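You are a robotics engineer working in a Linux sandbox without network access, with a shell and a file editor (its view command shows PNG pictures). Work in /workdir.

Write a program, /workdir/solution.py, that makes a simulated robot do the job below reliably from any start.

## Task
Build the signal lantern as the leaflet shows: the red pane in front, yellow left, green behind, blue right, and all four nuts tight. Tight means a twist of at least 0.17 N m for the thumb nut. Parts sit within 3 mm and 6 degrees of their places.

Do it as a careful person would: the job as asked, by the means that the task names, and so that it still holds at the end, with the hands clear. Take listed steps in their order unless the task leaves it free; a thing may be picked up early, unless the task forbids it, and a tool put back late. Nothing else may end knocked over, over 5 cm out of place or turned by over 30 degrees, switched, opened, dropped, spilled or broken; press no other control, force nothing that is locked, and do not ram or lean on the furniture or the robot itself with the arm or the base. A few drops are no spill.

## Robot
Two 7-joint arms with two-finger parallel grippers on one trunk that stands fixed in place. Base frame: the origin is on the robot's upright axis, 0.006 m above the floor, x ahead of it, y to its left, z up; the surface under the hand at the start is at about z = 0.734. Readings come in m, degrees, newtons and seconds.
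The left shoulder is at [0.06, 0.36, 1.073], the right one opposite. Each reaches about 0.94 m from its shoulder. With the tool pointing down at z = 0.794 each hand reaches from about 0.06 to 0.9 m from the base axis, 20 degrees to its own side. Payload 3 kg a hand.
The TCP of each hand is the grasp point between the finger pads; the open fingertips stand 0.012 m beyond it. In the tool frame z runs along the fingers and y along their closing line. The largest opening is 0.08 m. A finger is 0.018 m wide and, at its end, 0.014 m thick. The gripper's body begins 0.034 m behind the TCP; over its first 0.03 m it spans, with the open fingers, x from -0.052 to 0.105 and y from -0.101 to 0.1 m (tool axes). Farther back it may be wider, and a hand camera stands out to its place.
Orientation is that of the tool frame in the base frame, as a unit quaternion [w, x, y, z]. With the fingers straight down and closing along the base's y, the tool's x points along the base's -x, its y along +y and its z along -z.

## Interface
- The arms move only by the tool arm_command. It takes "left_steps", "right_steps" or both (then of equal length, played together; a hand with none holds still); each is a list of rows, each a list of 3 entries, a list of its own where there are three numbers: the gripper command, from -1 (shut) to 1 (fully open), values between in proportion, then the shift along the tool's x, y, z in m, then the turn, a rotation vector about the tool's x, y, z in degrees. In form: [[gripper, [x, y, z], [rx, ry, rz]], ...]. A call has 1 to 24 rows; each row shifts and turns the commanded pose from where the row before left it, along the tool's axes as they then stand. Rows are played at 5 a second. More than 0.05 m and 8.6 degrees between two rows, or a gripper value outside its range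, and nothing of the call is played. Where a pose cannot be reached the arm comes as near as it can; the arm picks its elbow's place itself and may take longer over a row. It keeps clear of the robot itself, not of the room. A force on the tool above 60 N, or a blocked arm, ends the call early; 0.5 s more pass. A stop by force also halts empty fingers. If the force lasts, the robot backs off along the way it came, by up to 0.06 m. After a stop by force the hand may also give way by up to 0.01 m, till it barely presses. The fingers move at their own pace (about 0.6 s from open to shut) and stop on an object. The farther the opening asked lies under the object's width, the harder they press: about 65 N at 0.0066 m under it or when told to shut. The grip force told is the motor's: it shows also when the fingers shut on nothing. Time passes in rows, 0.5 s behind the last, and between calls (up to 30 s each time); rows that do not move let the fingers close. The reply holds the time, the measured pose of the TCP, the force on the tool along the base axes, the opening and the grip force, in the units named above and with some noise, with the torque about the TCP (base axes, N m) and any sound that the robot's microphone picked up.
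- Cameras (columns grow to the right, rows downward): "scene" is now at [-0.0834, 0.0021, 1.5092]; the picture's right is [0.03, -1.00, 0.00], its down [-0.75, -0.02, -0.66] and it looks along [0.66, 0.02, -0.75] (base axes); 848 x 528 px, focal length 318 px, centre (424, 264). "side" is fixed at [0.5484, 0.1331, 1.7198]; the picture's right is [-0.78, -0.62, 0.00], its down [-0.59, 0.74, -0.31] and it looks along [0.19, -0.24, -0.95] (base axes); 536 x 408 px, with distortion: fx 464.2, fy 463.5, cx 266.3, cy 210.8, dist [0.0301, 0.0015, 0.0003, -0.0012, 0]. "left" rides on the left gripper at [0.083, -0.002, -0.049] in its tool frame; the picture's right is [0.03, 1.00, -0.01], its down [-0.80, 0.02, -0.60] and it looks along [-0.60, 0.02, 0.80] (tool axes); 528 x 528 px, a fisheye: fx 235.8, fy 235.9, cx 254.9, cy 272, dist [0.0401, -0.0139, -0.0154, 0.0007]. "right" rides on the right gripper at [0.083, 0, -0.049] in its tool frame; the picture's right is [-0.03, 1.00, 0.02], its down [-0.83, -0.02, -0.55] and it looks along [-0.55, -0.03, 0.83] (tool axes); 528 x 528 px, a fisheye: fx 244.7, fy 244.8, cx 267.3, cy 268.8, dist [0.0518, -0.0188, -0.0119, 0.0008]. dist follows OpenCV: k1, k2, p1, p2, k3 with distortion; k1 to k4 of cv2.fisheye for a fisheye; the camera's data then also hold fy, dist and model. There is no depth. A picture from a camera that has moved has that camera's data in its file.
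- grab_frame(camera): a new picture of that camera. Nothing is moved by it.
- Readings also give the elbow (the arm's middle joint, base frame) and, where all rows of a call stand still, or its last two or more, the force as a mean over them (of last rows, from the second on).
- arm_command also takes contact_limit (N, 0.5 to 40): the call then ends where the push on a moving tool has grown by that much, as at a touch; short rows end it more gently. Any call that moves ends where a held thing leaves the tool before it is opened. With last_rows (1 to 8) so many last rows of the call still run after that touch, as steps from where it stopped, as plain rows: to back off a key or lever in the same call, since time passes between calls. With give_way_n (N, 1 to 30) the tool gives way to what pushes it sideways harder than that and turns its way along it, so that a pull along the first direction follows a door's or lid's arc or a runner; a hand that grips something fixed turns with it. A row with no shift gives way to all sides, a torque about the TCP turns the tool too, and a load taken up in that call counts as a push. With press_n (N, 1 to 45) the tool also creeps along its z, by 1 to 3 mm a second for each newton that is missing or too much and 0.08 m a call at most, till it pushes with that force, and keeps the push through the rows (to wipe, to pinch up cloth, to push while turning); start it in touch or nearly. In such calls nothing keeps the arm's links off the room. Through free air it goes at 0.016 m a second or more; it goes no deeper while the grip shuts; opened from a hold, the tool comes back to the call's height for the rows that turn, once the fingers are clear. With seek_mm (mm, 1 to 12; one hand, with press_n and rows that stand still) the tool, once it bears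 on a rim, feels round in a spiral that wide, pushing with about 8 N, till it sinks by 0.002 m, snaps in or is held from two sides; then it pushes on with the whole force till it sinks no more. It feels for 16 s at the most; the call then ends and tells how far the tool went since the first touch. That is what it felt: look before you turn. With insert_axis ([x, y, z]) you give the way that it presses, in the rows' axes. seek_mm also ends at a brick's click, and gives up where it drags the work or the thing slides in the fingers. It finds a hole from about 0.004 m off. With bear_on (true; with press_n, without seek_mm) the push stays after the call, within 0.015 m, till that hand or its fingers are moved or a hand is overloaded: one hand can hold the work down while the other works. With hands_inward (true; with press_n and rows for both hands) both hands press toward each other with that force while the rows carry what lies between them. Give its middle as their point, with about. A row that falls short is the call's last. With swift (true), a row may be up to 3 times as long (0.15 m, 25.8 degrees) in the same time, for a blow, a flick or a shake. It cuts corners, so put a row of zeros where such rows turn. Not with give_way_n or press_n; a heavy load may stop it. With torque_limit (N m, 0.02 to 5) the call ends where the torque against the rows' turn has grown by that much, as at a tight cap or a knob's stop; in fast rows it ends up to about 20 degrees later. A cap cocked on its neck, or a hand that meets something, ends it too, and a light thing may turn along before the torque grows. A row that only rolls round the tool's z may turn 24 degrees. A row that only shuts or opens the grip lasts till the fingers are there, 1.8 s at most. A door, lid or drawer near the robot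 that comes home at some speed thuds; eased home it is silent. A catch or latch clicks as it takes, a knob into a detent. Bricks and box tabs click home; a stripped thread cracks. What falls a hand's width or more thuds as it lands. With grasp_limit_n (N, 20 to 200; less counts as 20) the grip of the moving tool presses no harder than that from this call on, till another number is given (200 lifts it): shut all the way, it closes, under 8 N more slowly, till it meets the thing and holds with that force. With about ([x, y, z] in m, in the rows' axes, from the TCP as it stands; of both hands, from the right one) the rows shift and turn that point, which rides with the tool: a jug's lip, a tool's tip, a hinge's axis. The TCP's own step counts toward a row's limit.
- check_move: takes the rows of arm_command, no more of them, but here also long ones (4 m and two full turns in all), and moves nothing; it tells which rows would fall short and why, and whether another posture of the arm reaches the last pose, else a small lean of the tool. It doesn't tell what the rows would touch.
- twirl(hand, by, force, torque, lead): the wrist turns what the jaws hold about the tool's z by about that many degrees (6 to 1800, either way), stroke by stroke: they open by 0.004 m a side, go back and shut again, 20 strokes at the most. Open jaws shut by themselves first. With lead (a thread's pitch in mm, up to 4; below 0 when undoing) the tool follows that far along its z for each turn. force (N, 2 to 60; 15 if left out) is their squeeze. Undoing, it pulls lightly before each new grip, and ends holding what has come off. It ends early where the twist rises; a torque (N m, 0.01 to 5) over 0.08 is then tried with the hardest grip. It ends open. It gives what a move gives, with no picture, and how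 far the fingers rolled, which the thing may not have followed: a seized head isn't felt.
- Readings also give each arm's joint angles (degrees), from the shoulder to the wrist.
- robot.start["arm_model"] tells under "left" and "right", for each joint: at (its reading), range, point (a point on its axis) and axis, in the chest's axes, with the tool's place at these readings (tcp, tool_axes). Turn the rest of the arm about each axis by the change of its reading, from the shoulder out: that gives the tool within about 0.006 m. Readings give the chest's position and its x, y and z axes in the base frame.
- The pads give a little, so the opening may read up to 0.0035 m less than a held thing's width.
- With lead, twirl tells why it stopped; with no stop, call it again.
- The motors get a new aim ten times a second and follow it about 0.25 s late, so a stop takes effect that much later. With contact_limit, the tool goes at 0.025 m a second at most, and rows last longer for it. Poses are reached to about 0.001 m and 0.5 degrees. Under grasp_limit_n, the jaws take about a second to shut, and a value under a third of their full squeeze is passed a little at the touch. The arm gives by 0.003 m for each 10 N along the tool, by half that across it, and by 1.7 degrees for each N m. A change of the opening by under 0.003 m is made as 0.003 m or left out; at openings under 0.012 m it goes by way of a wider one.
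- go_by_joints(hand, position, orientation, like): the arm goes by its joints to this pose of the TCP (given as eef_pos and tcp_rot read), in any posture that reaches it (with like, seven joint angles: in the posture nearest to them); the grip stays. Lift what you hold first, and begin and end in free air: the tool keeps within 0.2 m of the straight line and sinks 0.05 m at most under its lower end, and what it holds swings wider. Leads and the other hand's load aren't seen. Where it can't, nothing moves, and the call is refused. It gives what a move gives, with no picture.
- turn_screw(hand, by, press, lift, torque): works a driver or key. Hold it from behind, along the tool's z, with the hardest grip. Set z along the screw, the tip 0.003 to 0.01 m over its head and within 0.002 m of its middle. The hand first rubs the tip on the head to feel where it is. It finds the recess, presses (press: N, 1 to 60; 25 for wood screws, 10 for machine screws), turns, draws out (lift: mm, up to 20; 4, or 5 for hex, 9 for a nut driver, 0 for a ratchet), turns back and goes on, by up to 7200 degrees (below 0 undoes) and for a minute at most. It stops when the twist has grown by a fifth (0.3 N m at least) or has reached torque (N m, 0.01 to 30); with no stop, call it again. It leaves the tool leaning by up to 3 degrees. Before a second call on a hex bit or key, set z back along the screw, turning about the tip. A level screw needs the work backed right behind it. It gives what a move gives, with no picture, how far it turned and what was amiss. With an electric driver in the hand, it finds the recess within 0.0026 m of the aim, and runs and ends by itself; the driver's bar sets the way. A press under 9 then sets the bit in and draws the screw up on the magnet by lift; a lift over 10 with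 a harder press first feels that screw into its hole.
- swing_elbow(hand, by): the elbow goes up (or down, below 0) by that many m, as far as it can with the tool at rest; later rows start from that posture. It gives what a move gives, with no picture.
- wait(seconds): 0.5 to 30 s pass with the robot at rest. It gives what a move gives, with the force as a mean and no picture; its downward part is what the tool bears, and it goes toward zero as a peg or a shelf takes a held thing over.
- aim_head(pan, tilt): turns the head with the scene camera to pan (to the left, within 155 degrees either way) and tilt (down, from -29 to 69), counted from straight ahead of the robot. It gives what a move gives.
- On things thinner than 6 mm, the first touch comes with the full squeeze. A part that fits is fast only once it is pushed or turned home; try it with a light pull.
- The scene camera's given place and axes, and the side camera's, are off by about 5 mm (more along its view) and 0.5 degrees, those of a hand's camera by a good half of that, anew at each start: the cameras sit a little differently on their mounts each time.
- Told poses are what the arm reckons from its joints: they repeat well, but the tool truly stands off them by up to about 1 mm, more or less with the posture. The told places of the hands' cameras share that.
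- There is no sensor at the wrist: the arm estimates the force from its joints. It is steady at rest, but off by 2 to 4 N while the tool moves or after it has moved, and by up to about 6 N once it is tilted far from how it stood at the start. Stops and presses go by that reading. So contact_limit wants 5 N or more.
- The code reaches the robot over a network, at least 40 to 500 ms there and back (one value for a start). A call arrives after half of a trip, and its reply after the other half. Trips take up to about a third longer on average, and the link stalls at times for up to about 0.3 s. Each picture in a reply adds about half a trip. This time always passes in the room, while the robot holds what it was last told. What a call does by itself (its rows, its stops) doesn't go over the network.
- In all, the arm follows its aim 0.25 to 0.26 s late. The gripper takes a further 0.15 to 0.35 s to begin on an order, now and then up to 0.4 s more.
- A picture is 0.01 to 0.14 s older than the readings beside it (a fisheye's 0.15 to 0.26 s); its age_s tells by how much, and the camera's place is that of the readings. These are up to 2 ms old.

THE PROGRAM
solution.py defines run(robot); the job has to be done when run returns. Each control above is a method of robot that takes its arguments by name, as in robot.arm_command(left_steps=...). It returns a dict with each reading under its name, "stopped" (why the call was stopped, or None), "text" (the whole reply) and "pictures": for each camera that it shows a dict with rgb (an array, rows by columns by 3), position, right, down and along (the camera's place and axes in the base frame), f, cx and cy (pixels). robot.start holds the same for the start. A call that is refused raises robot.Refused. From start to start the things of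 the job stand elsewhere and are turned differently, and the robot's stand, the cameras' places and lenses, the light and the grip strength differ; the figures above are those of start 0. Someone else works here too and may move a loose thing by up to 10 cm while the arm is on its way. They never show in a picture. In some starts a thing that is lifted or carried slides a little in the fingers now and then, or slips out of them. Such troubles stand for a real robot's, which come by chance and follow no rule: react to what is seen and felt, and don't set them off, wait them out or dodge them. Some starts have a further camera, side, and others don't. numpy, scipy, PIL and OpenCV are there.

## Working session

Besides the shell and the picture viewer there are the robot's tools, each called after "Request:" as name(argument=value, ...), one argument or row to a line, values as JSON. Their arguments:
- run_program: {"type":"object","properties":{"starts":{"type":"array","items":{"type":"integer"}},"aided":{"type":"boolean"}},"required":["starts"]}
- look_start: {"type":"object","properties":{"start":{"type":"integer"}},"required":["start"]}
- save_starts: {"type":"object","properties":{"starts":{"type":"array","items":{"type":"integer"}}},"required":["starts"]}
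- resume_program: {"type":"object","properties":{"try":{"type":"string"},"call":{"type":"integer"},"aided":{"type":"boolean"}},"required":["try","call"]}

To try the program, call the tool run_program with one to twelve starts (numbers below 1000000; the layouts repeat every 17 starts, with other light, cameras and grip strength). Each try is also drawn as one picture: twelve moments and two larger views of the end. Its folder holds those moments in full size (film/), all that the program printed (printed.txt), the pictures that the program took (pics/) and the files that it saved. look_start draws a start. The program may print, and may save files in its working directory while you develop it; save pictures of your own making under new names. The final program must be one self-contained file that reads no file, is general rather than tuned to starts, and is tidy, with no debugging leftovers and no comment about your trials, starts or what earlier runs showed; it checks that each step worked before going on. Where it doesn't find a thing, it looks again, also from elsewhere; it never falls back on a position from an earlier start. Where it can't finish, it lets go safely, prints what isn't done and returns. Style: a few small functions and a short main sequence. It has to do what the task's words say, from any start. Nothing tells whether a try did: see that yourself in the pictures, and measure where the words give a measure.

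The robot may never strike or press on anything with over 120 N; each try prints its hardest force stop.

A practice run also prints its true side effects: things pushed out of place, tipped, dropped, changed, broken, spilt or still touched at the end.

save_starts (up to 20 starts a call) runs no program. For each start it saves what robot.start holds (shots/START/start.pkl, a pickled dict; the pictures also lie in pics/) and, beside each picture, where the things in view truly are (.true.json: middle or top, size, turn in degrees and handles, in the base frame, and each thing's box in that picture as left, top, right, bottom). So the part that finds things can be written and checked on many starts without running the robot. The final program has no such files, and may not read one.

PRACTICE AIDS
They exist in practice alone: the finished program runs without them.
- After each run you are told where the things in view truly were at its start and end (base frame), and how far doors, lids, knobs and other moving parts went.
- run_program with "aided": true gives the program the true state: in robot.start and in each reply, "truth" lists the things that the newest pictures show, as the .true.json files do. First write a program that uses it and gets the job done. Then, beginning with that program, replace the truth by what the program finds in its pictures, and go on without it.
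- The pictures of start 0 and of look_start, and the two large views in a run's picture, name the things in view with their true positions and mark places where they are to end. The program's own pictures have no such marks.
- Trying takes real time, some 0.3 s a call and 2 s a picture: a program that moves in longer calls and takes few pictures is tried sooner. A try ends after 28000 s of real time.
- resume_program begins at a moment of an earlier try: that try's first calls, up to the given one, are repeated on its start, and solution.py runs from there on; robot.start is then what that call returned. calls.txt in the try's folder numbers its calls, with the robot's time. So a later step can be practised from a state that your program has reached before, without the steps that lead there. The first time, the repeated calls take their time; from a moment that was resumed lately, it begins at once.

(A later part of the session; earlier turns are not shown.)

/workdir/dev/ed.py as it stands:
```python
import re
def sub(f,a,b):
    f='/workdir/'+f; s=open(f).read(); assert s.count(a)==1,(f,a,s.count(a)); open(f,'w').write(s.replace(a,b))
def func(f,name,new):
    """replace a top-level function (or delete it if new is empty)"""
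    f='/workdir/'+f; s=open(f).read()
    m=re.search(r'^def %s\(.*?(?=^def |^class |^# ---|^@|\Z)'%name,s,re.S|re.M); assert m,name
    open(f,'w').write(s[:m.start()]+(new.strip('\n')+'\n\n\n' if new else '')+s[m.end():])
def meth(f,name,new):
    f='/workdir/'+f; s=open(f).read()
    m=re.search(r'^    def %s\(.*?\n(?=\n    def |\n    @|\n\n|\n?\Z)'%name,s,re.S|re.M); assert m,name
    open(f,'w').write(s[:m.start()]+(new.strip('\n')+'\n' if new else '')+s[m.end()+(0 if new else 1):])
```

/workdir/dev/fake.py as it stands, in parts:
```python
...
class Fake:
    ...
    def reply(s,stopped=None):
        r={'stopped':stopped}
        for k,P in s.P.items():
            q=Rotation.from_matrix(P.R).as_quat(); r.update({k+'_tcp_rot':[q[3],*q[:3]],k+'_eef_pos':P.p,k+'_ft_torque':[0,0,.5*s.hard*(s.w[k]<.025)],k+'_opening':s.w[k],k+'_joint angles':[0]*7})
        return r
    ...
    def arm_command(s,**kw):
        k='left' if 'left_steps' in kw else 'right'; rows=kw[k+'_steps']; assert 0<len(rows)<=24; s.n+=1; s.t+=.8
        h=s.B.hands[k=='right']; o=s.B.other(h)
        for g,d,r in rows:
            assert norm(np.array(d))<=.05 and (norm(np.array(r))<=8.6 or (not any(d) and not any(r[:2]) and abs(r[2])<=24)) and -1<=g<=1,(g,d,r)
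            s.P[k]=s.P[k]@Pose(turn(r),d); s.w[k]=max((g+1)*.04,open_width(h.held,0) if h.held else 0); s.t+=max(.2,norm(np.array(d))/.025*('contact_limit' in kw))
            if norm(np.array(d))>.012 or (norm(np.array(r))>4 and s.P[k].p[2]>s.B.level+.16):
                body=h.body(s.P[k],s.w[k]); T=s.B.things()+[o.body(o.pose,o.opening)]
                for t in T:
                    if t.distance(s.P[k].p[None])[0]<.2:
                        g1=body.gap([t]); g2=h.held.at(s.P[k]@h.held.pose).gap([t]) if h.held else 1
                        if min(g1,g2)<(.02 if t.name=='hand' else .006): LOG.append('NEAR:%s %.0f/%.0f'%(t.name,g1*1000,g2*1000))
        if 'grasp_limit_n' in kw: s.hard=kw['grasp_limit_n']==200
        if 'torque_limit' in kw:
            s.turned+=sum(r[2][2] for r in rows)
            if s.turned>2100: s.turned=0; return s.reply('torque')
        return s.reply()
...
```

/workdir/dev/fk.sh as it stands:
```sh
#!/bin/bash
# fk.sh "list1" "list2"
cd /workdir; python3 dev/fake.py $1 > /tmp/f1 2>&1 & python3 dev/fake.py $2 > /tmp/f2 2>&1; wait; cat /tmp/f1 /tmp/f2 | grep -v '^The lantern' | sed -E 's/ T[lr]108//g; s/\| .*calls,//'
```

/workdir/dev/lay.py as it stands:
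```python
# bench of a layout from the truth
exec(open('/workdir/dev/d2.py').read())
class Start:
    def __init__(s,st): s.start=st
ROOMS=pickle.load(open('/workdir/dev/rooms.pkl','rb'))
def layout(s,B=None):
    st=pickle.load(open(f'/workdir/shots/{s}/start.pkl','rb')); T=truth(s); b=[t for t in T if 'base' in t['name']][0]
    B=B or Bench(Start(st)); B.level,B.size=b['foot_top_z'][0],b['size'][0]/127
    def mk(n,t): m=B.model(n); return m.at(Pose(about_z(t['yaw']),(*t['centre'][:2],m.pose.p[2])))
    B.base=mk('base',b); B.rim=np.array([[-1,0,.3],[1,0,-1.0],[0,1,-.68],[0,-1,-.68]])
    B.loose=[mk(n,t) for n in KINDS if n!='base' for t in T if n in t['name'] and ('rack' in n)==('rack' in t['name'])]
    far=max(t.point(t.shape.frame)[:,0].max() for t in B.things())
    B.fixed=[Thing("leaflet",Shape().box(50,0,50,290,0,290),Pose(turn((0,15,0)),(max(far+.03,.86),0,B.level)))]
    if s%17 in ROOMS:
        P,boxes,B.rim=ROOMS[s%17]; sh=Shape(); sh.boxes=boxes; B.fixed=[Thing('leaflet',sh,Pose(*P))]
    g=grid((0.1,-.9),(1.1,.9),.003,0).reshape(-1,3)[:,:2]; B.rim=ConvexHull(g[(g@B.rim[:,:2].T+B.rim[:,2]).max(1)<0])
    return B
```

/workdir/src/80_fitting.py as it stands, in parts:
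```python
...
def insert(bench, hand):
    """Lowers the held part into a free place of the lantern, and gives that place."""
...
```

```bash
cd /workdir && python3 - <<'E'
import sys; sys.path.insert(0,'dev')
from ed import *
sub('dev/fake.py',"""        if 'grasp_limit_n' in kw:""","""        if kw.get('contact_limit')==6 and s.w[k]<.001: return s.reply('touch')
        if 'grasp_limit_n' in kw:""")
E
dev/fk.sh "0 1 2 3 4 5 6 7 8" "9 10 11 12 13 14 15 16" | sed -E 's/^([0-9]+) .* ro\/[lr][0-9]* /\1 /; s/0.0 //g; s/ p55//g'
```

```text
0 nu/r Hl(-138 g28 s42) nu/l Hr(132 g28 s37) nu/l Hl(-78 g18 s236) nu/l Hr(72 g18 s277)  43s cpu 4 checks
1 nu/r Hr(105 g29 s224) nu/r Hl(-75 g18 s223) nu/l Hl(-135 g18 s49) nu/l Tl102 Hr(30 g32 s340)  38s cpu 4 checks
2 nu/r Hr(75 g27 s328) nu/l Hl(-75 g17 s381) nu/l Hl(-15 g27 s411) nu/l Hr(135 g17 s144)  30s cpu 8 checks
3 nu/l Hl(-111 g32 s148) nu/l Hr(99 g21 s173) nu/l Tr102 Hl(-21 g45 s270) nu/l8 Hr(129 g21 s51)  26s cpu 4 checks
4 nu/r Hr(49 g31 s304) nu/r Hl(-101 g20 s175) nu/l Hr(139 g31 s64) nu/l Hl(-71 g20 s268)  21s cpu 4 checks
5 nu/r Hr(94 g31 s404) nu/l Hl(-116 g20 s188) nu/r Hr(4 g31 s517) nu/l Hl(-146 g20 s67)  32s cpu 4 checks
6 nu/l Hl(-52 g40 s273) nu/l Hr(98 g30 s188) nu/r Hl(-142 g40 s31) nu/l Hr(68 g30 s286)  19s cpu 4 checks
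7 nu/l Hr(68 g34 s365) nu/l Hl(-22 g34 s420) nu/l Hr(128 g23 s196) nu/l8 Hl(-82 g23 s380)  22s cpu 4 checks
8 nu/l Hl(-113 g34 s143) nu/l Hr(97 g23 s183) nu/l Hl(-23 g34 s286) nu/l Hr(127 g23 s60)  19s cpu 4 checks
9 nu/l Hl(-67 g39 s351) nu/l Hr(83 g29 s307) nu/l Hl(-157 g39 s40) nu/l Hr(53 g29 s350)  18s cpu 4 checks
10 nu/l Hr(76 g33 s276) nu/l Hl(-74 g22 s318) nu/l Tr102 Hl(-14 g46 s333) nu/l Hr(136 g22 s81)  17s cpu 4 checks
11 nu/l Hl(-121 g32 s71) nu/l Hl(-31 g32 s294) nu/l Hr(119 g21 s97) nu/l8 Hr(89 g21 s215)  25s cpu 4 checks
12 nu/l Hr(133 g28 s69) nu/l Hl(-77 g18 s252) nu/l Hl(-137 g28 s65) nu/l Hr(73 g18 s310)  33s cpu 35 checks
13 nu/l Hl(-131 g40 s68) nu/l Hr(79 g30 s363) nu/l Hl(-41 g40 s287) nu/l Hr(109 g30 s242)  22s cpu 4 checks
14 nu/r Hr(49 g36 s277) nu/l Hl(-41 g36 s301) nu/l Hl(-101 g25 s177) nu/l Hr(109 g25 s137)  19s cpu 4 checks
15 nu/l Hr(133 g30 s99) nu/l Hl(-77 g19 s327) nu/l Hl(-137 g30 s86) nu/l Hr(73 g19 s333)  33s cpu 4 checks
16 nu/r Hr(47 g37 s353) nu/l Hl(-43 g37 s279) nu/l Hl(-103 g26 s180) nu/l Hr(107 g26 s200)  29s cpu 4 checks
```

Request:
run_program(
  starts=[816,817,818,819,820,821,823,824,826,827,828,831],
)

```text
start 816: the simulator could not run this start; take another

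start 817: the simulator could not run this start; take another

start 818: the simulator could not run this start; take another

start 819: the simulator could not run this start; take another

start 820: the simulator could not run this start; take another

start 821: the simulator could not run this start; take another

start 823: the simulator could not run this start; take another

start 824: the simulator could not run this start; take another

start 826: the simulator could not run this start; take another

start 827: the simulator could not run this start; take another

start 828: the simulator could not run this start; take another

start 831: the simulator could not run this start; take another
```

```bash
cd /workdir; df -h . /tmp | cat; du -sh runs; free -g; ls runs | grep -E "^04[6-9]"; python3 -m py_compile solution.py && echo ok; wc solution.py
```

```text
Filesystem      Size  Used Avail Use% Mounted on
/dev/vda        252G  8.7G   73G  11% /
/dev/vda        252G  8.7G   73G  11% /
7.1G	runs
               total        used        free      shared  buff/cache   available
Mem:               3           0           3           0           0           3
Swap:              0           0           0
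046_start627
ok
 1895 11783 93972 solution.py
```

Request:
look_start(
  start=833,
)

```text
t: 0.0
left_eef_pos: [0.6002, 0.1746, 1.0283]
left_tcp_rot: [0.0, 0.0, 1.0, 0.0]
left_ft_force: [0.0, 0.0, 0.0]
left_ft_torque: [0.0, 0.0, 0.0]
left_opening: 0.0802
left_grip_force: 0.1
left_joint angles: [12.0, 6.4, 7.2, 117.0, -1.0, 56.6, 19.6]
left_elbow: [0.172, 0.3259, 1.378]
right_eef_pos: [0.5193, -0.2215, 1.0582]
right_tcp_rot: [0.0, 0.001, 1.0, 0.0]
right_ft_force: [0.0, 0.0, 0.0]
right_ft_torque: [0.0, 0.0, 0.0]
right_opening: 0.0802
right_grip_force: 0.2
right_joint angles: [9.9, -10.8, 6.6, 132.7, 1.4, 58.0, 15.8]
right_elbow: [0.0789, -0.347, 1.3992]
chest position: [-0.0, -0.0001, 1.0729]
chest axes: [[1.0, -0.0001, 0.0], [0.0001, 1.0, 0.0], [0.0, 0.0, 1.0]]
head pan, tilt: [-5.7, 47.9]
pictures: runs/048_start833/pics/000_scene.png, runs/048_start833/pics/000_right.png, runs/048_start833/pics/000_left.png, runs/048_start833/pics/000_side.png
```

Request:
run_program(
  starts=[850,834,835,836,837,838,840,841,843,844,845,848],
)

```text
start 850: the program ran to its end; ended at 2211 s after 962 calls; force stops 0; side effects: none; picture: runs/049_start850/film.png
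truly, at the start (base frame, m): lantern base middle [0.715, -0.035, 0.796], turned 87.0 degrees; lantern candle middle [0.651, 0.078, 0.76], turned 143.0 degrees; corner post middle [0.747, 0.229, 0.789], turned 95.0 degrees; corner post middle [0.752, 0.178, 0.789], turned 95.0 degrees; corner post middle [0.756, 0.127, 0.789], turned 95.0 degrees; corner post middle [0.761, 0.076, 0.789], turned -80.0 degrees; blue pane middle [0.833, -0.189, 0.788], turned 76.0 degrees; red pane middle [0.753, -0.28, 0.788], turned -104.0 degrees; green pane middle [0.779, -0.175, 0.788], turned 76.0 degrees; yellow pane middle [0.807, -0.293, 0.788], turned -104.0 degrees; lantern roof middle [0.457, -0.063, 0.769], turned -107.0 degrees; thumb nut middle [0.567, 0.112, 0.741], turned -94.0 degrees; thumb nut middle [0.633, 0.151, 0.741], turned -92.0 degrees; thumb nut middle [0.445, 0.053, 0.741], turned -103.0 degrees; thumb nut middle [0.689, 0.191, 0.741], turned -71.0 degrees; post rack middle [0.754, 0.153, 0.745], turned -85.0 degrees
truly, at the end (base frame, m): lantern base middle [0.628, -0.041, 0.796], turned 83.0 degrees; lantern candle middle [0.628, -0.041, 0.775], turned 165.0 degrees; corner post middle [0.681, 0.0, 0.798], turned 83.0 degrees; corner post middle [0.588, 0.011, 0.798], turned 83.0 degrees; corner post middle [0.669, -0.093, 0.798], turned 83.0 degrees; corner post middle [0.577, -0.081, 0.798], turned -97.0 degrees; blue pane middle [0.634, 0.006, 0.797], turned -7.0 degrees; red pane middle [0.675, -0.046, 0.797], turned -97.0 degrees; green pane middle [0.583, -0.035, 0.797], turned 83.0 degrees; yellow pane middle [0.622, -0.087, 0.797], turned 173.0 degrees; lantern roof middle [0.629, -0.041, 0.882], turned -97.0 degrees; thumb nut middle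 [0.669, -0.093, 0.857], turned 108.0 degrees; thumb nut middle [0.588, 0.011, 0.857], turned 110.0 degrees; thumb nut middle [0.576, -0.082, 0.857], turned 73.0 degrees; thumb nut middle [0.68, -0.001, 0.857], turned 34.0 degrees
The lantern is built and its nuts are tight.

start 834: the program ran to its end; ended at 3443 s after 2330 calls; force stops 0; side effects: none; picture: runs/049_start834/film.png
truly, at the start (base frame, m): lantern base middle [0.65, -0.043, 0.807], turned -120.0 degrees; lantern candle middle [0.777, 0.102, 0.77], turned -138.0 degrees; corner post middle [0.693, 0.243, 0.799], turned 85.0 degrees; corner post middle [0.689, 0.192, 0.799], turned 85.0 degrees; corner post middle [0.685, 0.14, 0.799], turned -100.0 degrees; corner post middle [0.681, 0.089, 0.799], turned 175.0 degrees; blue pane middle [0.741, -0.27, 0.798], turned 84.0 degrees; red pane middle [0.797, -0.276, 0.798], turned -96.0 degrees; green pane middle [0.785, -0.384, 0.798], turned -96.0 degrees; yellow pane middle [0.729, -0.378, 0.798], turned 84.0 degrees; lantern roof middle [0.598, -0.279, 0.78], turned 64.0 degrees; thumb nut middle [0.528, 0.101, 0.752], turned -64.0 degrees; thumb nut middle [0.52, 0.189, 0.752], turned -130.0 degrees; thumb nut middle [0.504, 0.048, 0.752], turned -70.0 degrees; thumb nut middle [0.606, 0.281, 0.752], turned -63.0 degrees; post rack middle [0.687, 0.166, 0.756], turned -95.0 degrees
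truly, at the end (base frame, m): lantern base middle [0.61, -0.052, 0.807], turned -120.0 degrees; lantern candle middle [0.61, -0.053, 0.785], turned 137.0 degrees; corner post middle [0.674, -0.035, 0.809], turned 60.0 degrees; corner post middle [0.627, -0.117, 0.809], turned 60.0 degrees; corner post middle [0.593, 0.011, 0.809], turned -120.0 degrees; corner post middle [0.546, -0.07, 0.809], turned 150.0 degrees; blue pane middle [0.587, -0.094, 0.808], turned 150.0 degrees; red pane middle [0.569, -0.029, 0.808], turned -120.0 degrees; green pane middle [0.65, -0.075, 0.808], turned -120.0 degrees; yellow pane middle [0.633, -0.013, 0.808], turned 150.0 degrees; lantern roof middle [0.611, -0.052, 0.893], turned 60.0 degrees; thumb nut middle [0.674, -0.035, 0.868], turned 47.0 degrees; thumb nut middle [0.593, 0.012, 0.868], turned -115.0 degrees; thumb nut middle [0.546, -0.07, 0.868], turned -40.0 degrees; thumb nut middle [0.627, -0.116, 0.868], turned 2.0 degrees
Trying again: the left hand was stopped: stopped in row 4 (left hand): the held thing left the tool; the commanded pose is now the measured one.
Trying again: the candle is no longer where it was.
Trying again: the right hand was stopped: stopped in row 7 (right hand): the held thing left the tool; the commanded pose is now the measured one.
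Trying again: the right hand was stopped: stopped in row 11 (right hand): the held thing left the tool; the commanded pose is now the measured one.
Trying again: the left hand was stopped: stopped in row 5 (left hand): the held thing left the tool; the commanded pose is now the measured one.
Trying again: the left hand was stopped: stopped in row 6 (left hand): the held thing left the tool; the commanded pose is now the measured one.
Trying again: the right hand was stopped: stopped in row 17 (right hand): the held thing left the tool; the commanded pose is now the measured one.
Trying again: the fingers met something beside the nut.
The lantern is built and its nuts are tight.

start 835: the program ran to its end; ended at 2160 s after 1044 calls; force stops 0; side effects: none; picture: runs/049_start835/film.png
truly, at the start (base frame, m): lantern base middle [0.508, 0.037, 0.807], turned -150.0 degrees; lantern candle middle [0.679, 0.367, 0.77], turned 84.0 degrees; corner post middle [0.792, 0.26, 0.799], turned 109.0 degrees; corner post middle [0.808, 0.212, 0.799], turned 109.0 degrees; corner post middle [0.824, 0.164, 0.799], turned 109.0 degrees; corner post middle [0.841, 0.116, 0.799], turned 16.0 degrees; blue pane middle [0.816, -0.015, 0.798], turned 91.0 degrees; red pane middle [0.762, -0.124, 0.798], turned 91.0 degrees; green pane middle [0.818, -0.123, 0.798], turned -89.0 degrees; yellow pane middle [0.761, -0.016, 0.798], turned -89.0 degrees; lantern roof middle [0.582, -0.166, 0.78], turned 131.0 degrees; thumb nut middle [0.671, 0.234, 0.752], turned -93.0 degrees; thumb nut middle [0.552, 0.274, 0.752], turned -85.0 degrees; thumb nut middle [0.576, 0.189, 0.752], turned -97.0 degrees; thumb nut middle [0.568, 0.332, 0.752], turned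 -65.0 degrees; pane rack middle [0.789, -0.069, 0.757], turned -89.0 degrees
truly, at the end (base frame, m): lantern base middle [0.509, 0.037, 0.807], turned -149.0 degrees; lantern candle middle [0.509, 0.036, 0.786], turned 70.0 degrees; corner post middle [0.573, 0.021, 0.808], turned 121.0 degrees; corner post middle [0.525, 0.101, 0.808], turned 121.0 degrees; corner post middle [0.446, 0.052, 0.808], turned 121.0 degrees; corner post middle [0.493, -0.027, 0.808], turned 120.0 degrees; blue pane middle [0.47, 0.013, 0.808], turned 121.0 degrees; red pane middle [0.485, 0.076, 0.808], turned 32.0 degrees; green pane middle [0.533, -0.003, 0.808], turned -149.0 degrees; yellow pane middle [0.55, 0.06, 0.808], turned -59.0 degrees; lantern roof middle [0.509, 0.036, 0.892], turned 31.0 degrees; thumb nut middle [0.493, -0.027, 0.867], turned 160.0 degrees; thumb nut middle [0.445, 0.052, 0.867], turned 115.0 degrees; thumb nut middle [0.525, 0.1, 0.867], turned -94.0 degrees; thumb nut middle [0.572, 0.021, 0.867], turned -170.0 degrees
The lantern is built and its nuts are tight.

start 836: the program ran to its end; ended at 2310 s after 1211 calls; force stops 1, the hardest at 146 N; side effects: none; picture: runs/049_start836/film.png
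truly, at the start (base frame, m): lantern base middle [0.679, -0.026, 0.797], turned 114.0 degrees; lantern candle middle [0.523, -0.076, 0.759], turned 94.0 degrees; corner post middle [0.762, 0.244, 0.789], turned 10.0 degrees; corner post middle [0.772, 0.192, 0.789], turned 102.0 degrees; corner post middle [0.783, 0.14, 0.789], turned 102.0 degrees; corner post middle [0.793, 0.088, 0.789], turned 102.0 degrees; blue pane middle [0.78, -0.338, 0.788], turned 84.0 degrees; red pane middle [0.848, -0.232, 0.788], turned -96.0 degrees; green pane middle [0.791, -0.227, 0.788], turned 84.0 degrees; yellow pane middle [0.837, -0.344, 0.788], turned -96.0 degrees; lantern roof middle [0.584, -0.306, 0.769], turned -67.0 degrees; thumb nut middle [0.641, 0.123, 0.74], turned -58.0 degrees; thumb nut middle [0.696, 0.234, 0.74], turned -151.0 degrees; thumb nut middle [0.479, 0.132, 0.74], turned 47.0 degrees; thumb nut middle [0.563, 0.215, 0.74], turned 122.0 degrees; pane rack middle [0.814, -0.285, 0.745], turned -96.0 degrees
truly, at the end (base frame, m): lantern base middle [0.641, -0.013, 0.797], turned 112.0 degrees; lantern candle middle [0.64, -0.013, 0.774], turned 86.0 degrees; corner post middle [0.578, 0.013, 0.798], turned 22.0 degrees; corner post middle [0.703, -0.039, 0.798], turned 113.0 degrees; corner post middle [0.667, 0.05, 0.798], turned 112.0 degrees; corner post middle [0.614, -0.076, 0.798], turned 110.0 degrees; blue pane middle [0.622, 0.031, 0.798], turned 22.0 degrees; red pane middle [0.685, 0.006, 0.798], turned -67.0 degrees; green pane middle [0.596, -0.031, 0.798], turned 113.0 degrees; yellow pane middle [0.659, -0.058, 0.798], turned -158.0 degrees; lantern roof middle [0.64, -0.014, 0.885], turned -68.0 degrees; thumb nut middle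 [0.614, -0.075, 0.859], turned 158.0 degrees; thumb nut middle [0.578, 0.014, 0.859], turned 34.0 degrees; thumb nut middle [0.703, -0.039, 0.859], turned -86.0 degrees; thumb nut middle [0.667, 0.05, 0.859], turned -62.0 degrees
Trying again: the left hand was stopped: stopped in row 9 (right hand): the force on the tool passed its limit at 146 N (the readings are from after the stop); the commanded pose is now the measured one.
Trying again: the left hand was stopped: out of reach.
Trying again: the left hand was stopped: out of reach.
Trying again: the left hand was stopped: stopped in row 8 (left hand): the held thing left the tool; the commanded pose is now the measured one.
Trying again: the left hand was stopped: stopped in row 10 (left hand): the held thing left the tool; the commanded pose is now the measured one.
The lantern is built and its nuts are tight.

start 837: the program ran to its end; ended at 2139 s after 1038 calls; force stops 0; side effects: none; picture: runs/049_start837/film.png
truly, at the start (base frame, m): lantern base middle [0.719, 0.0, 0.811], turned 94.0 degrees; lantern candle middle [0.591, 0.09, 0.773], turned 145.0 degrees; corner post middle [0.723, 0.277, 0.803], turned 104.0 degrees; corner post middle [0.735, 0.226, 0.803], turned 104.0 degrees; corner post middle [0.748, 0.175, 0.803], turned -76.0 degrees; corner post middle [0.76, 0.124, 0.803], turned 104.0 degrees; blue pane middle [0.695, -0.182, 0.802], turned 117.0 degrees; red pane middle [0.694, -0.307, 0.802], turned -63.0 degrees; green pane middle [0.745, -0.281, 0.802], turned 117.0 degrees; yellow pane middle [0.644, -0.208, 0.802], turned -63.0 degrees; lantern roof middle [0.434, -0.113, 0.783], turned -88.0 degrees; thumb nut middle [0.591, 0.156, 0.754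], turned -82.0 degrees; thumb nut middle [0.63, 0.229, 0.754], turned -61.0 degrees; thumb nut middle [0.489, 0.151, 0.754], turned -86.0 degrees; thumb nut middle [0.522, 0.217, 0.754], turned -87.0 degrees; post rack middle [0.742, 0.2, 0.759], turned -76.0 degrees
truly, at the end (base frame, m): lantern base middle [0.608, -0.028, 0.811], turned 90.0 degrees; lantern candle middle [0.608, -0.028, 0.789], turned 132.0 degrees; corner post middle [0.655, 0.02, 0.812], turned 90.0 degrees; corner post middle [0.56, 0.019, 0.812], turned 90.0 degrees; corner post middle [0.56, -0.077, 0.812], turned -90.0 degrees; corner post middle [0.656, -0.076, 0.812], turned 91.0 degrees; blue pane middle [0.607, 0.019, 0.812], turned 0.0 degrees; red pane middle [0.656, -0.028, 0.812], turned -90.0 degrees; green pane middle [0.56, -0.029, 0.812], turned 90.0 degrees; yellow pane middle [0.609, -0.077, 0.812], turned -180.0 degrees; lantern roof middle [0.608, -0.029, 0.898], turned -90.0 degrees; thumb nut middle [0.561, -0.076, 0.873], turned 152.0 degrees; thumb nut middle [0.656, -0.076, 0.873], turned -162.0 degrees; thumb nut middle [0.655, 0.02, 0.873], turned 155.0 degrees; thumb nut middle [0.56, 0.019, 0.873], turned 163.0 degrees
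Trying again: the candle is no longer where it was.
The lantern is built and its nuts are tight.

start 838: the program ran to its end; ended at 1715 s after 909 calls; force stops 0; side effects: none; picture: runs/049_start838/film.png
truly, at the start (base frame, m): lantern base middle [0.521, -0.169, 0.802], turned -41.0 degrees; lantern candle middle [0.565, -0.037, 0.765], turned -1.0 degrees; corner post middle [0.792, 0.117, 0.795], turned 168.0 degrees; corner post middle [0.778, 0.066, 0.795], turned 74.0 degrees; corner post middle [0.764, 0.016, 0.795], turned 74.0 degrees; corner post middle [0.75, -0.035, 0.795], turned -19.0 degrees; blue pane middle [0.609, -0.367, 0.794], turned -111.0 degrees; red pane middle [0.569, -0.47, 0.794], turned 69.0 degrees; green pane middle [0.663, -0.387, 0.794], turned -111.0 degrees; yellow pane middle [0.623, -0.491, 0.794], turned 69.0 degrees; lantern roof middle [0.749, -0.247, 0.775], turned -90.0 degrees; thumb nut middle [0.675, -0.058, 0.746], turned -120.0 degrees; thumb nut middle [0.618, 0.015, 0.746], turned -117.0 degrees; thumb nut middle [0.493, -0.048, 0.746], turned 61.0 degrees; thumb nut middle [0.652, 0.075, 0.746], turned -105.0 degrees; post rack middle [0.771, 0.041, 0.75], turned -106.0 degrees
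truly, at the end (base frame, m): lantern base middle [0.459, -0.196, 0.802], turned -41.0 degrees; lantern candle middle [0.459, -0.196, 0.78], turned -42.0 degrees; corner post middle [0.392, -0.202, 0.804], turned 139.0 degrees; corner post middle [0.454, -0.129, 0.804], turned 49.0 degrees; corner post middle [0.526, -0.191, 0.804], turned 49.0 degrees; corner post middle [0.464, -0.264, 0.804], turned -41.0 degrees; blue pane middle [0.496, -0.227, 0.803], turned -130.0 degrees; red pane middle [0.429, -0.233, 0.803], turned 140.0 degrees; green pane middle [0.49, -0.159, 0.803], turned -41.0 degrees; yellow pane middle [0.422, -0.166, 0.803], turned 49.0 degrees; lantern roof middle [0.459, -0.197, 0.89], turned -41.0 degrees; thumb nut middle [0.675, -0.058, 0.746], turned -120.0 degrees; thumb nut middle [0.454, -0.129, 0.864], turned -97.0 degrees; thumb nut middle [0.464, -0.264, 0.864], turned 81.0 degrees; thumb nut middle [0.526, -0.191, 0.864], turned -145.0 degrees; pane rack middle [0.616, -0.429, 0.751], turned -111.0 degrees
Trying again: the right hand was stopped: out of reach.
Trying again: the right hand was stopped: out of reach.
Trying again: the right hand was stopped: out of reach.
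Trying again: the right hand was stopped: out of reach.
Trying again: the right hand was stopped: out of reach.
Trying again: the right hand was stopped: out of reach.
Trying again: the right hand was stopped: out of reach.
Trying again: the right hand was stopped: out of reach.
Trying again: the right hand was stopped: out of reach.
Not done: the right hand was stopped: out of reach. Still to be fitted: nut. Nuts that are not tight: 1.
The hands are not clear: the right hand was stopped: out of reach.

start 840: the program ran to its end; ended at 1425 s after 812 calls; force stops 0; side effects: none; picture: runs/049_start840/film.png
truly, at the start (base frame, m): lantern base middle [0.484, 0.025, 0.796], turned 113.0 degrees; lantern candle middle [0.743, 0.007, 0.758], turned 100.0 degrees; corner post middle [0.79, 0.278, 0.788], turned 75.0 degrees; corner post middle [0.776, 0.226, 0.788], turned 68.0 degrees; corner post middle [0.762, 0.175, 0.788], turned 75.0 degrees; corner post middle [0.748, 0.123, 0.788], turned 165.0 degrees; blue pane middle [0.841, -0.248, 0.787], turned 83.0 degrees; red pane middle [0.783, -0.24, 0.787], turned 83.0 degrees; green pane middle [0.856, -0.136, 0.787], turned -97.0 degrees; yellow pane middle [0.798, -0.128, 0.787], turned -97.0 degrees; lantern roof middle [0.471, -0.258, 0.767], turned 145.0 degrees; thumb nut middle [0.495, 0.162, 0.738], turned -90.0 degrees; thumb nut middle [0.675, 0.272, 0.738], turned -89.0 degrees; thumb nut middle [0.508, 0.217, 0.738], turned 48.0 degrees; thumb nut middle [0.691, 0.123, 0.738], turned -67.0 degrees; post rack middle [0.769, 0.2, 0.742], turned -105.0 degrees
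truly, at the end (base frame, m): lantern base middle [0.483, 0.028, 0.796], turned 114.0 degrees; lantern candle middle [0.483, 0.028, 0.773], turned 94.0 degrees; corner post middle [0.548, 0.004, 0.797], turned 114.0 degrees; corner post middle [0.458, -0.036, 0.797], turned 23.0 degrees; corner post middle [0.419, 0.053, 0.797], turned 114.0 degrees; corner post middle [0.508, 0.093, 0.797], turned -156.0 degrees; blue pane middle [0.464, 0.073, 0.797], turned 24.0 degrees; red pane middle [0.528, 0.049, 0.797], turned 114.0 degrees; green pane middle [0.439, 0.01, 0.797], turned -66.0 degrees; yellow pane middle [0.503, -0.016, 0.797], turned -156.0 degrees; lantern roof middle [0.484, 0.029, 0.885], turned 114.0 degrees; thumb nut middle [0.495, 0.162, 0.738], turned -90.0 degrees; thumb nut middle [0.547, 0.003, 0.859], turned -91.0 degrees; thumb nut middle [0.508, 0.093, 0.859], turned 37.0 degrees; thumb nut middle [0.691, 0.123, 0.738], turned -67.0 degrees; post rack middle [0.769, 0.2, 0.742], turned -105.0 degrees
Trying again: the blue is no longer where it was.
Trying again: the blue is no longer where it was.
Trying again: the left hand was stopped: out of reach.
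Trying again: the left hand was stopped: out of reach.
Trying again: the left hand was stopped: out of reach.
Trying again: the left hand was stopped: out of reach.
Trying again: the left hand was stopped: out of reach.
Trying again: the left hand was stopped: out of reach.
Trying again: the left hand was stopped: out of reach.
Trying again: the left hand was stopped: out of reach.
Trying again: the left hand was stopped: out of reach.
Not done: the left hand was stopped: out of reach. Still to be fitted: nut, nut. Nuts that are not tight: 2.
The hands are not clear: the left hand was stopped: out of reach.

start 841: the program ran to its end; ended at 2065 s after 1097 calls; force stops 0; side effects: none; picture: runs/049_start841/film.png
truly, at the start (base frame, m): lantern base middle [0.677, -0.011, 0.811], turned -68.0 degrees; lantern candle middle [0.41, 0.052, 0.773], turned -48.0 degrees; corner post middle [0.783, 0.296, 0.803], turned 173.0 degrees; corner post middle [0.778, 0.242, 0.803], turned 90.0 degrees; corner post middle [0.773, 0.189, 0.803], turned -98.0 degrees; corner post middle [0.768, 0.135, 0.803], turned 85.0 degrees; blue pane middle [0.763, -0.314, 0.802], turned 55.0 degrees; red pane middle [0.716, -0.28, 0.802], turned -125.0 degrees; green pane middle [0.829, -0.222, 0.802], turned 55.0 degrees; yellow pane middle [0.781, -0.188, 0.802], turned -125.0 degrees; lantern roof middle [0.454, -0.221, 0.782], turned -139.0 degrees; thumb nut middle [0.663, 0.164, 0.753], turned 114.0 degrees; thumb nut middle [0.502, 0.085, 0.753], turned -40.0 degrees; thumb nut middle [0.466, 0.203, 0.753], turned -103.0 degrees; thumb nut middle [0.551, 0.155, 0.753], turned -103.0 degrees; pane rack middle [0.772, -0.251, 0.758], turned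 -125.0 degrees
truly, at the end (base frame, m): lantern base middle [0.643, -0.009, 0.811], turned -67.0 degrees; lantern candle middle [0.643, -0.009, 0.788], turned -25.0 degrees; corner post middle [0.617, -0.073, 0.813], turned 113.0 degrees; corner post middle [0.707, -0.035, 0.813], turned 113.0 degrees; corner post middle [0.579, 0.017, 0.813], turned -67.0 degrees; corner post middle [0.669, 0.056, 0.813], turned 113.0 degrees; blue pane middle [0.661, -0.055, 0.812], turned 23.0 degrees; red pane middle [0.598, -0.028, 0.812], turned -68.0 degrees; green pane middle [0.688, 0.011, 0.812], turned 112.0 degrees; yellow pane middle [0.625, 0.036, 0.812], turned -157.0 degrees; lantern roof middle [0.644, -0.009, 0.901], turned -67.0 degrees; thumb nut middle [0.707, -0.035, 0.874], turned -17.0 degrees; thumb nut middle [0.669, 0.055, 0.874], turned -173.0 degrees; thumb nut middle [0.617, -0.073, 0.874], turned 105.0 degrees; thumb nut middle [0.579, 0.017, 0.874], turned 140.0 degrees
Trying again: the green is not seen in its place.
Trying again: the left hand was stopped: out of reach.
Trying again: the left hand was stopped: out of reach.
Trying again: the nut is not in the right hand.
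The lantern is built and its nuts are tight.

start 843: the program ran to its end; ended at 2066 s after 981 calls; force stops 0; side effects: none; picture: runs/049_start843/film.png
truly, at the start (base frame, m): lantern base middle [0.576, 0.016, 0.811], turned 121.0 degrees; lantern candle middle [0.468, 0.151, 0.773], turned -34.0 degrees; corner post middle [0.7, 0.226, 0.803], turned -65.0 degrees; corner post middle [0.717, 0.175, 0.803], turned 113.0 degrees; corner post middle [0.733, 0.125, 0.803], turned 108.0 degrees; corner post middle [0.75, 0.074, 0.803], turned 108.0 degrees; blue pane middle [0.791, -0.194, 0.802], turned -88.0 degrees; red pane middle [0.849, -0.192, 0.802], turned 92.0 degrees; green pane middle [0.845, -0.08, 0.802], turned -88.0 degrees; yellow pane middle [0.787, -0.082, 0.802], turned 92.0 degrees; lantern roof middle [0.535, -0.292, 0.783], turned -29.0 degrees; thumb nut middle [0.641, 0.167, 0.754], turned -100.0 degrees; thumb nut middle [0.689, 0.303, 0.754], turned -82.0 degrees; thumb nut middle [0.621, 0.313, 0.754], turned -52.0 degrees; thumb nut middle [0.564, 0.244, 0.754], turned -64.0 degrees; post rack middle [0.725, 0.15, 0.758], turned -72.0 degrees
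truly, at the end (base frame, m): lantern base middle [0.577, 0.016, 0.811], turned 121.0 degrees; lantern candle middle [0.576, 0.015, 0.789], turned -17.0 degrees; corner post middle [0.56, -0.05, 0.813], turned -59.0 degrees; corner post middle [0.643, -0.001, 0.813], turned 121.0 degrees; corner post middle [0.51, 0.032, 0.813], turned 120.0 degrees; corner post middle [0.593, 0.082, 0.813], turned 121.0 degrees; blue pane middle [0.552, 0.056, 0.812], turned -149.0 degrees; red pane middle [0.618, 0.041, 0.812], turned 121.0 degrees; green pane middle [0.534, -0.009, 0.812], turned -59.0 degrees; yellow pane middle [0.602, -0.025, 0.812], turned 31.0 degrees; lantern roof middle [0.577, 0.016, 0.9], turned 121.0 degrees; thumb nut middle [0.641, 0.167, 0.754], turned -100.0 degrees; thumb nut middle [0.643, -0.001, 0.874], turned 35.0 degrees; thumb nut middle [0.56, -0.051, 0.874], turned 86.0 degrees; thumb nut middle [0.593, 0.082, 0.874], turned 66.0 degrees; post rack middle [0.725, 0.15, 0.758], turned -72.0 degrees
Trying again: no red is to be seen that a hand can get at.
Trying again: the roof is not in the right hand.
Trying again: the left hand was stopped: out of reach.
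Trying again: the left hand was stopped: out of reach.
Trying again: the left hand was stopped: out of reach.
Trying again: the left hand was stopped: out of reach.
Trying again: the left hand was stopped: out of reach.
Trying again: the left hand was stopped: out of reach.
Trying again: the left hand was stopped: out of reach.
Trying again: the left hand was stopped: out of reach.
Trying again: the left hand was stopped: out of reach.
Not done: the left hand was stopped: out of reach. Still to be fitted: nut. Nuts that are not tight: 1.
The hands are not clear: the left hand was stopped: out of reach.

start 844: the program ran to its end; ended at 2044 s after 1113 calls; force stops 0; side effects: none; picture: runs/049_start844/film.png
truly, at the start (base frame, m): lantern base middle [0.746, 0.03, 0.799], turned 104.0 degrees; lantern candle middle [0.537, 0.383, 0.762], turned 123.0 degrees; corner post middle [0.76, 0.388, 0.792], turned 87.0 degrees; corner post middle [0.758, 0.335, 0.792], turned 87.0 degrees; corner post middle [0.755, 0.282, 0.792], turned 83.0 degrees; corner post middle [0.753, 0.229, 0.792], turned 174.0 degrees; blue pane middle [0.741, -0.242, 0.791], turned 110.0 degrees; red pane middle [0.703, -0.137, 0.791], turned 110.0 degrees; green pane middle [0.649, -0.157, 0.791], turned 110.0 degrees; yellow pane middle [0.687, -0.262, 0.791], turned -71.0 degrees; lantern roof middle [0.487, -0.132, 0.771], turned -65.0 degrees; thumb nut middle [0.586, 0.123, 0.742], turned -56.0 degrees; thumb nut middle [0.479, 0.197, 0.742], turned -52.0 degrees; thumb nut middle [0.634, 0.274, 0.742], turned 77.0 degrees; thumb nut middle [0.596, 0.33, 0.742], turned -69.0 degrees; pane rack middle [0.695, -0.199, 0.748], turned -70.0 degrees
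truly, at the end (base frame, m): lantern base middle [0.638, 0.016, 0.799], turned 108.0 degrees; lantern candle middle [0.638, 0.016, 0.777], turned 96.0 degrees; corner post middle [0.577, 0.048, 0.801], turned 17.0 degrees; corner post middle [0.699, -0.015, 0.801], turned 107.0 degrees; corner post middle [0.606, -0.044, 0.801], turned 17.0 degrees; corner post middle [0.669, 0.076, 0.801], turned -162.0 degrees; blue pane middle [0.623, 0.062, 0.8], turned 18.0 degrees; red pane middle [0.684, 0.03, 0.8], turned 108.0 degrees; green pane middle [0.592, 0.003, 0.8], turned 108.0 degrees; yellow pane middle [0.652, -0.03, 0.8], turned -162.0 degrees; lantern roof middle [0.638, 0.017, 0.888], turned -74.0 degrees; thumb nut middle [0.578, 0.048, 0.862], turned 11.0 degrees; thumb nut middle [0.67, 0.077, 0.862], turned -41.0 degrees; thumb nut middle [0.699, -0.015, 0.862], turned 38.0 degrees; thumb nut middle [0.607, -0.044, 0.862], turned -119.0 degrees
Trying again: the post is not in the left hand.
Trying again: the left hand was stopped: out of reach.
The lantern is built and its nuts are tight.

start 845: the program ran to its end; ended at 786 s after 508 calls; force stops 0; side effects: none; picture: runs/049_start845/film.png
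truly, at the start (base frame, m): lantern base middle [0.699, -0.087, 0.796], turned -92.0 degrees; lantern candle middle [0.878, -0.076, 0.76], turned -19.0 degrees; corner post middle [0.836, 0.235, 0.789], turned 101.0 degrees; corner post middle [0.843, 0.185, 0.789], turned 99.0 degrees; corner post middle [0.851, 0.134, 0.789], turned 99.0 degrees; corner post middle [0.859, 0.083, 0.789], turned 99.0 degrees; blue pane middle [0.787, -0.369, 0.788], turned 87.0 degrees; red pane middle [0.793, -0.261, 0.788], turned -93.0 degrees; green pane middle [0.849, -0.264, 0.788], turned -93.0 degrees; yellow pane middle [0.843, -0.372, 0.788], turned 87.0 degrees; lantern roof middle [0.522, -0.123, 0.769], turned 131.0 degrees; thumb nut middle [0.683, 0.067, 0.741], turned -110.0 degrees; thumb nut middle [0.743, 0.073, 0.741], turned -60.0 degrees; thumb nut middle [0.767, 0.191, 0.741], turned -100.0 degrees; thumb nut middle [0.727, 0.134, 0.741], turned -48.0 degrees; post rack middle [0.847, 0.159, 0.745], turned -81.0 degrees
truly, at the end (base frame, m): lantern base middle [0.598, -0.071, 0.796], turned -92.0 degrees; lantern candle middle [0.878, -0.076, 0.76], turned -19.0 degrees; corner post middle [0.836, 0.235, 0.789], turned 101.0 degrees; corner post middle [0.843, 0.185, 0.789], turned 99.0 degrees; corner post middle [0.851, 0.134, 0.789], turned 99.0 degrees; corner post middle [0.859, 0.083, 0.789], turned 99.0 degrees; blue pane middle [0.787, -0.369, 0.788], turned 87.0 degrees; red pane middle [0.793, -0.261, 0.788], turned -93.0 degrees; green pane middle [0.849, -0.264, 0.788], turned -93.0 degrees; yellow pane middle [0.843, -0.372, 0.788], turned 87.0 degrees; lantern roof middle [0.54, 0.2, 0.769], turned 135.0 degrees; thumb nut middle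 [0.683, 0.067, 0.741], turned -110.0 degrees; thumb nut middle [0.743, 0.073, 0.741], turned -60.0 degrees; thumb nut middle [0.767, 0.191, 0.741], turned -100.0 degrees; thumb nut middle [0.727, 0.134, 0.741], turned -48.0 degrees
Trying again: no candle is to be seen that a hand can get at.
Trying again: no candle is to be seen that a hand can get at.
Trying again: no candle is to be seen that a hand can get at.
Trying again: no candle is to be seen that a hand can get at.
Trying again: no candle is to be seen that a hand can get at.
Trying again: no candle is to be seen that a hand can get at.
Trying again: no candle is to be seen that a hand can get at.
Trying again: no candle is to be seen that a hand can get at.
Trying again: no candle is to be seen that a hand can get at.
Not done: no candle is to be seen that a hand can get at. Still to be fitted: candle, post, post, post, post, yellow, green, red, blue, roof, nut, nut, nut, nut. Nuts that are not tight: 4.

start 848: the program ran to its end; ended at 1641 s after 899 calls; force stops 0; side effects: none; picture: runs/049_start848/film.png
truly, at the start (base frame, m): lantern base middle [0.552, 0.003, 0.804], turned -92.0 degrees; lantern candle middle [0.825, 0.005, 0.767], turned -2.0 degrees; corner post middle [0.716, 0.254, 0.796], turned -87.0 degrees; corner post middle [0.718, 0.202, 0.796], turned -95.0 degrees; corner post middle [0.72, 0.15, 0.796], turned 92.0 degrees; corner post middle [0.722, 0.098, 0.796], turned 92.0 degrees; blue pane middle [0.791, -0.181, 0.795], turned 124.0 degrees; red pane middle [0.744, -0.213, 0.795], turned -56.0 degrees; green pane middle [0.729, -0.09, 0.795], turned -56.0 degrees; yellow pane middle [0.682, -0.122, 0.795], turned 124.0 degrees; lantern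 roof middle [0.479, -0.191, 0.776], turned 124.0 degrees; thumb nut middle [0.658, 0.151, 0.748], turned -79.0 degrees; thumb nut middle [0.636, 0.232, 0.748], turned -60.0 degrees; thumb nut middle [0.546, 0.181, 0.748], turned -78.0 degrees; thumb nut middle [0.546, 0.137, 0.748], turned 45.0 degrees; pane rack middle [0.736, -0.152, 0.753], turned -56.0 degrees
truly, at the end (base frame, m): lantern base middle [0.551, 0.003, 0.804], turned -92.0 degrees; lantern candle middle [0.551, 0.003, 0.782], turned -78.0 degrees; corner post middle [0.506, 0.052, 0.805], turned -92.0 degrees; corner post middle [0.6, 0.049, 0.805], turned -92.0 degrees; corner post middle [0.597, -0.045, 0.805], turned 86.0 degrees; corner post middle [0.503, -0.043, 0.805], turned 88.0 degrees; blue pane middle [0.551, -0.043, 0.804], turned -1.0 degrees; red pane middle [0.505, 0.004, 0.804], turned -92.0 degrees; green pane middle [0.6, 0.001, 0.804], turned -92.0 degrees; yellow pane middle [0.553, 0.051, 0.804], turned -2.0 degrees; lantern roof middle [0.551, 0.003, 0.89], turned 88.0 degrees; thumb nut middle [0.6, 0.049, 0.865], turned -175.0 degrees; thumb nut middle [0.506, 0.052, 0.865], turned -72.0 degrees; thumb nut middle [0.597, -0.046, 0.865], turned -89.0 degrees; thumb nut middle [0.503, -0.042, 0.865], turned -47.0 degrees
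The lantern is built and its nuts are tight.
```

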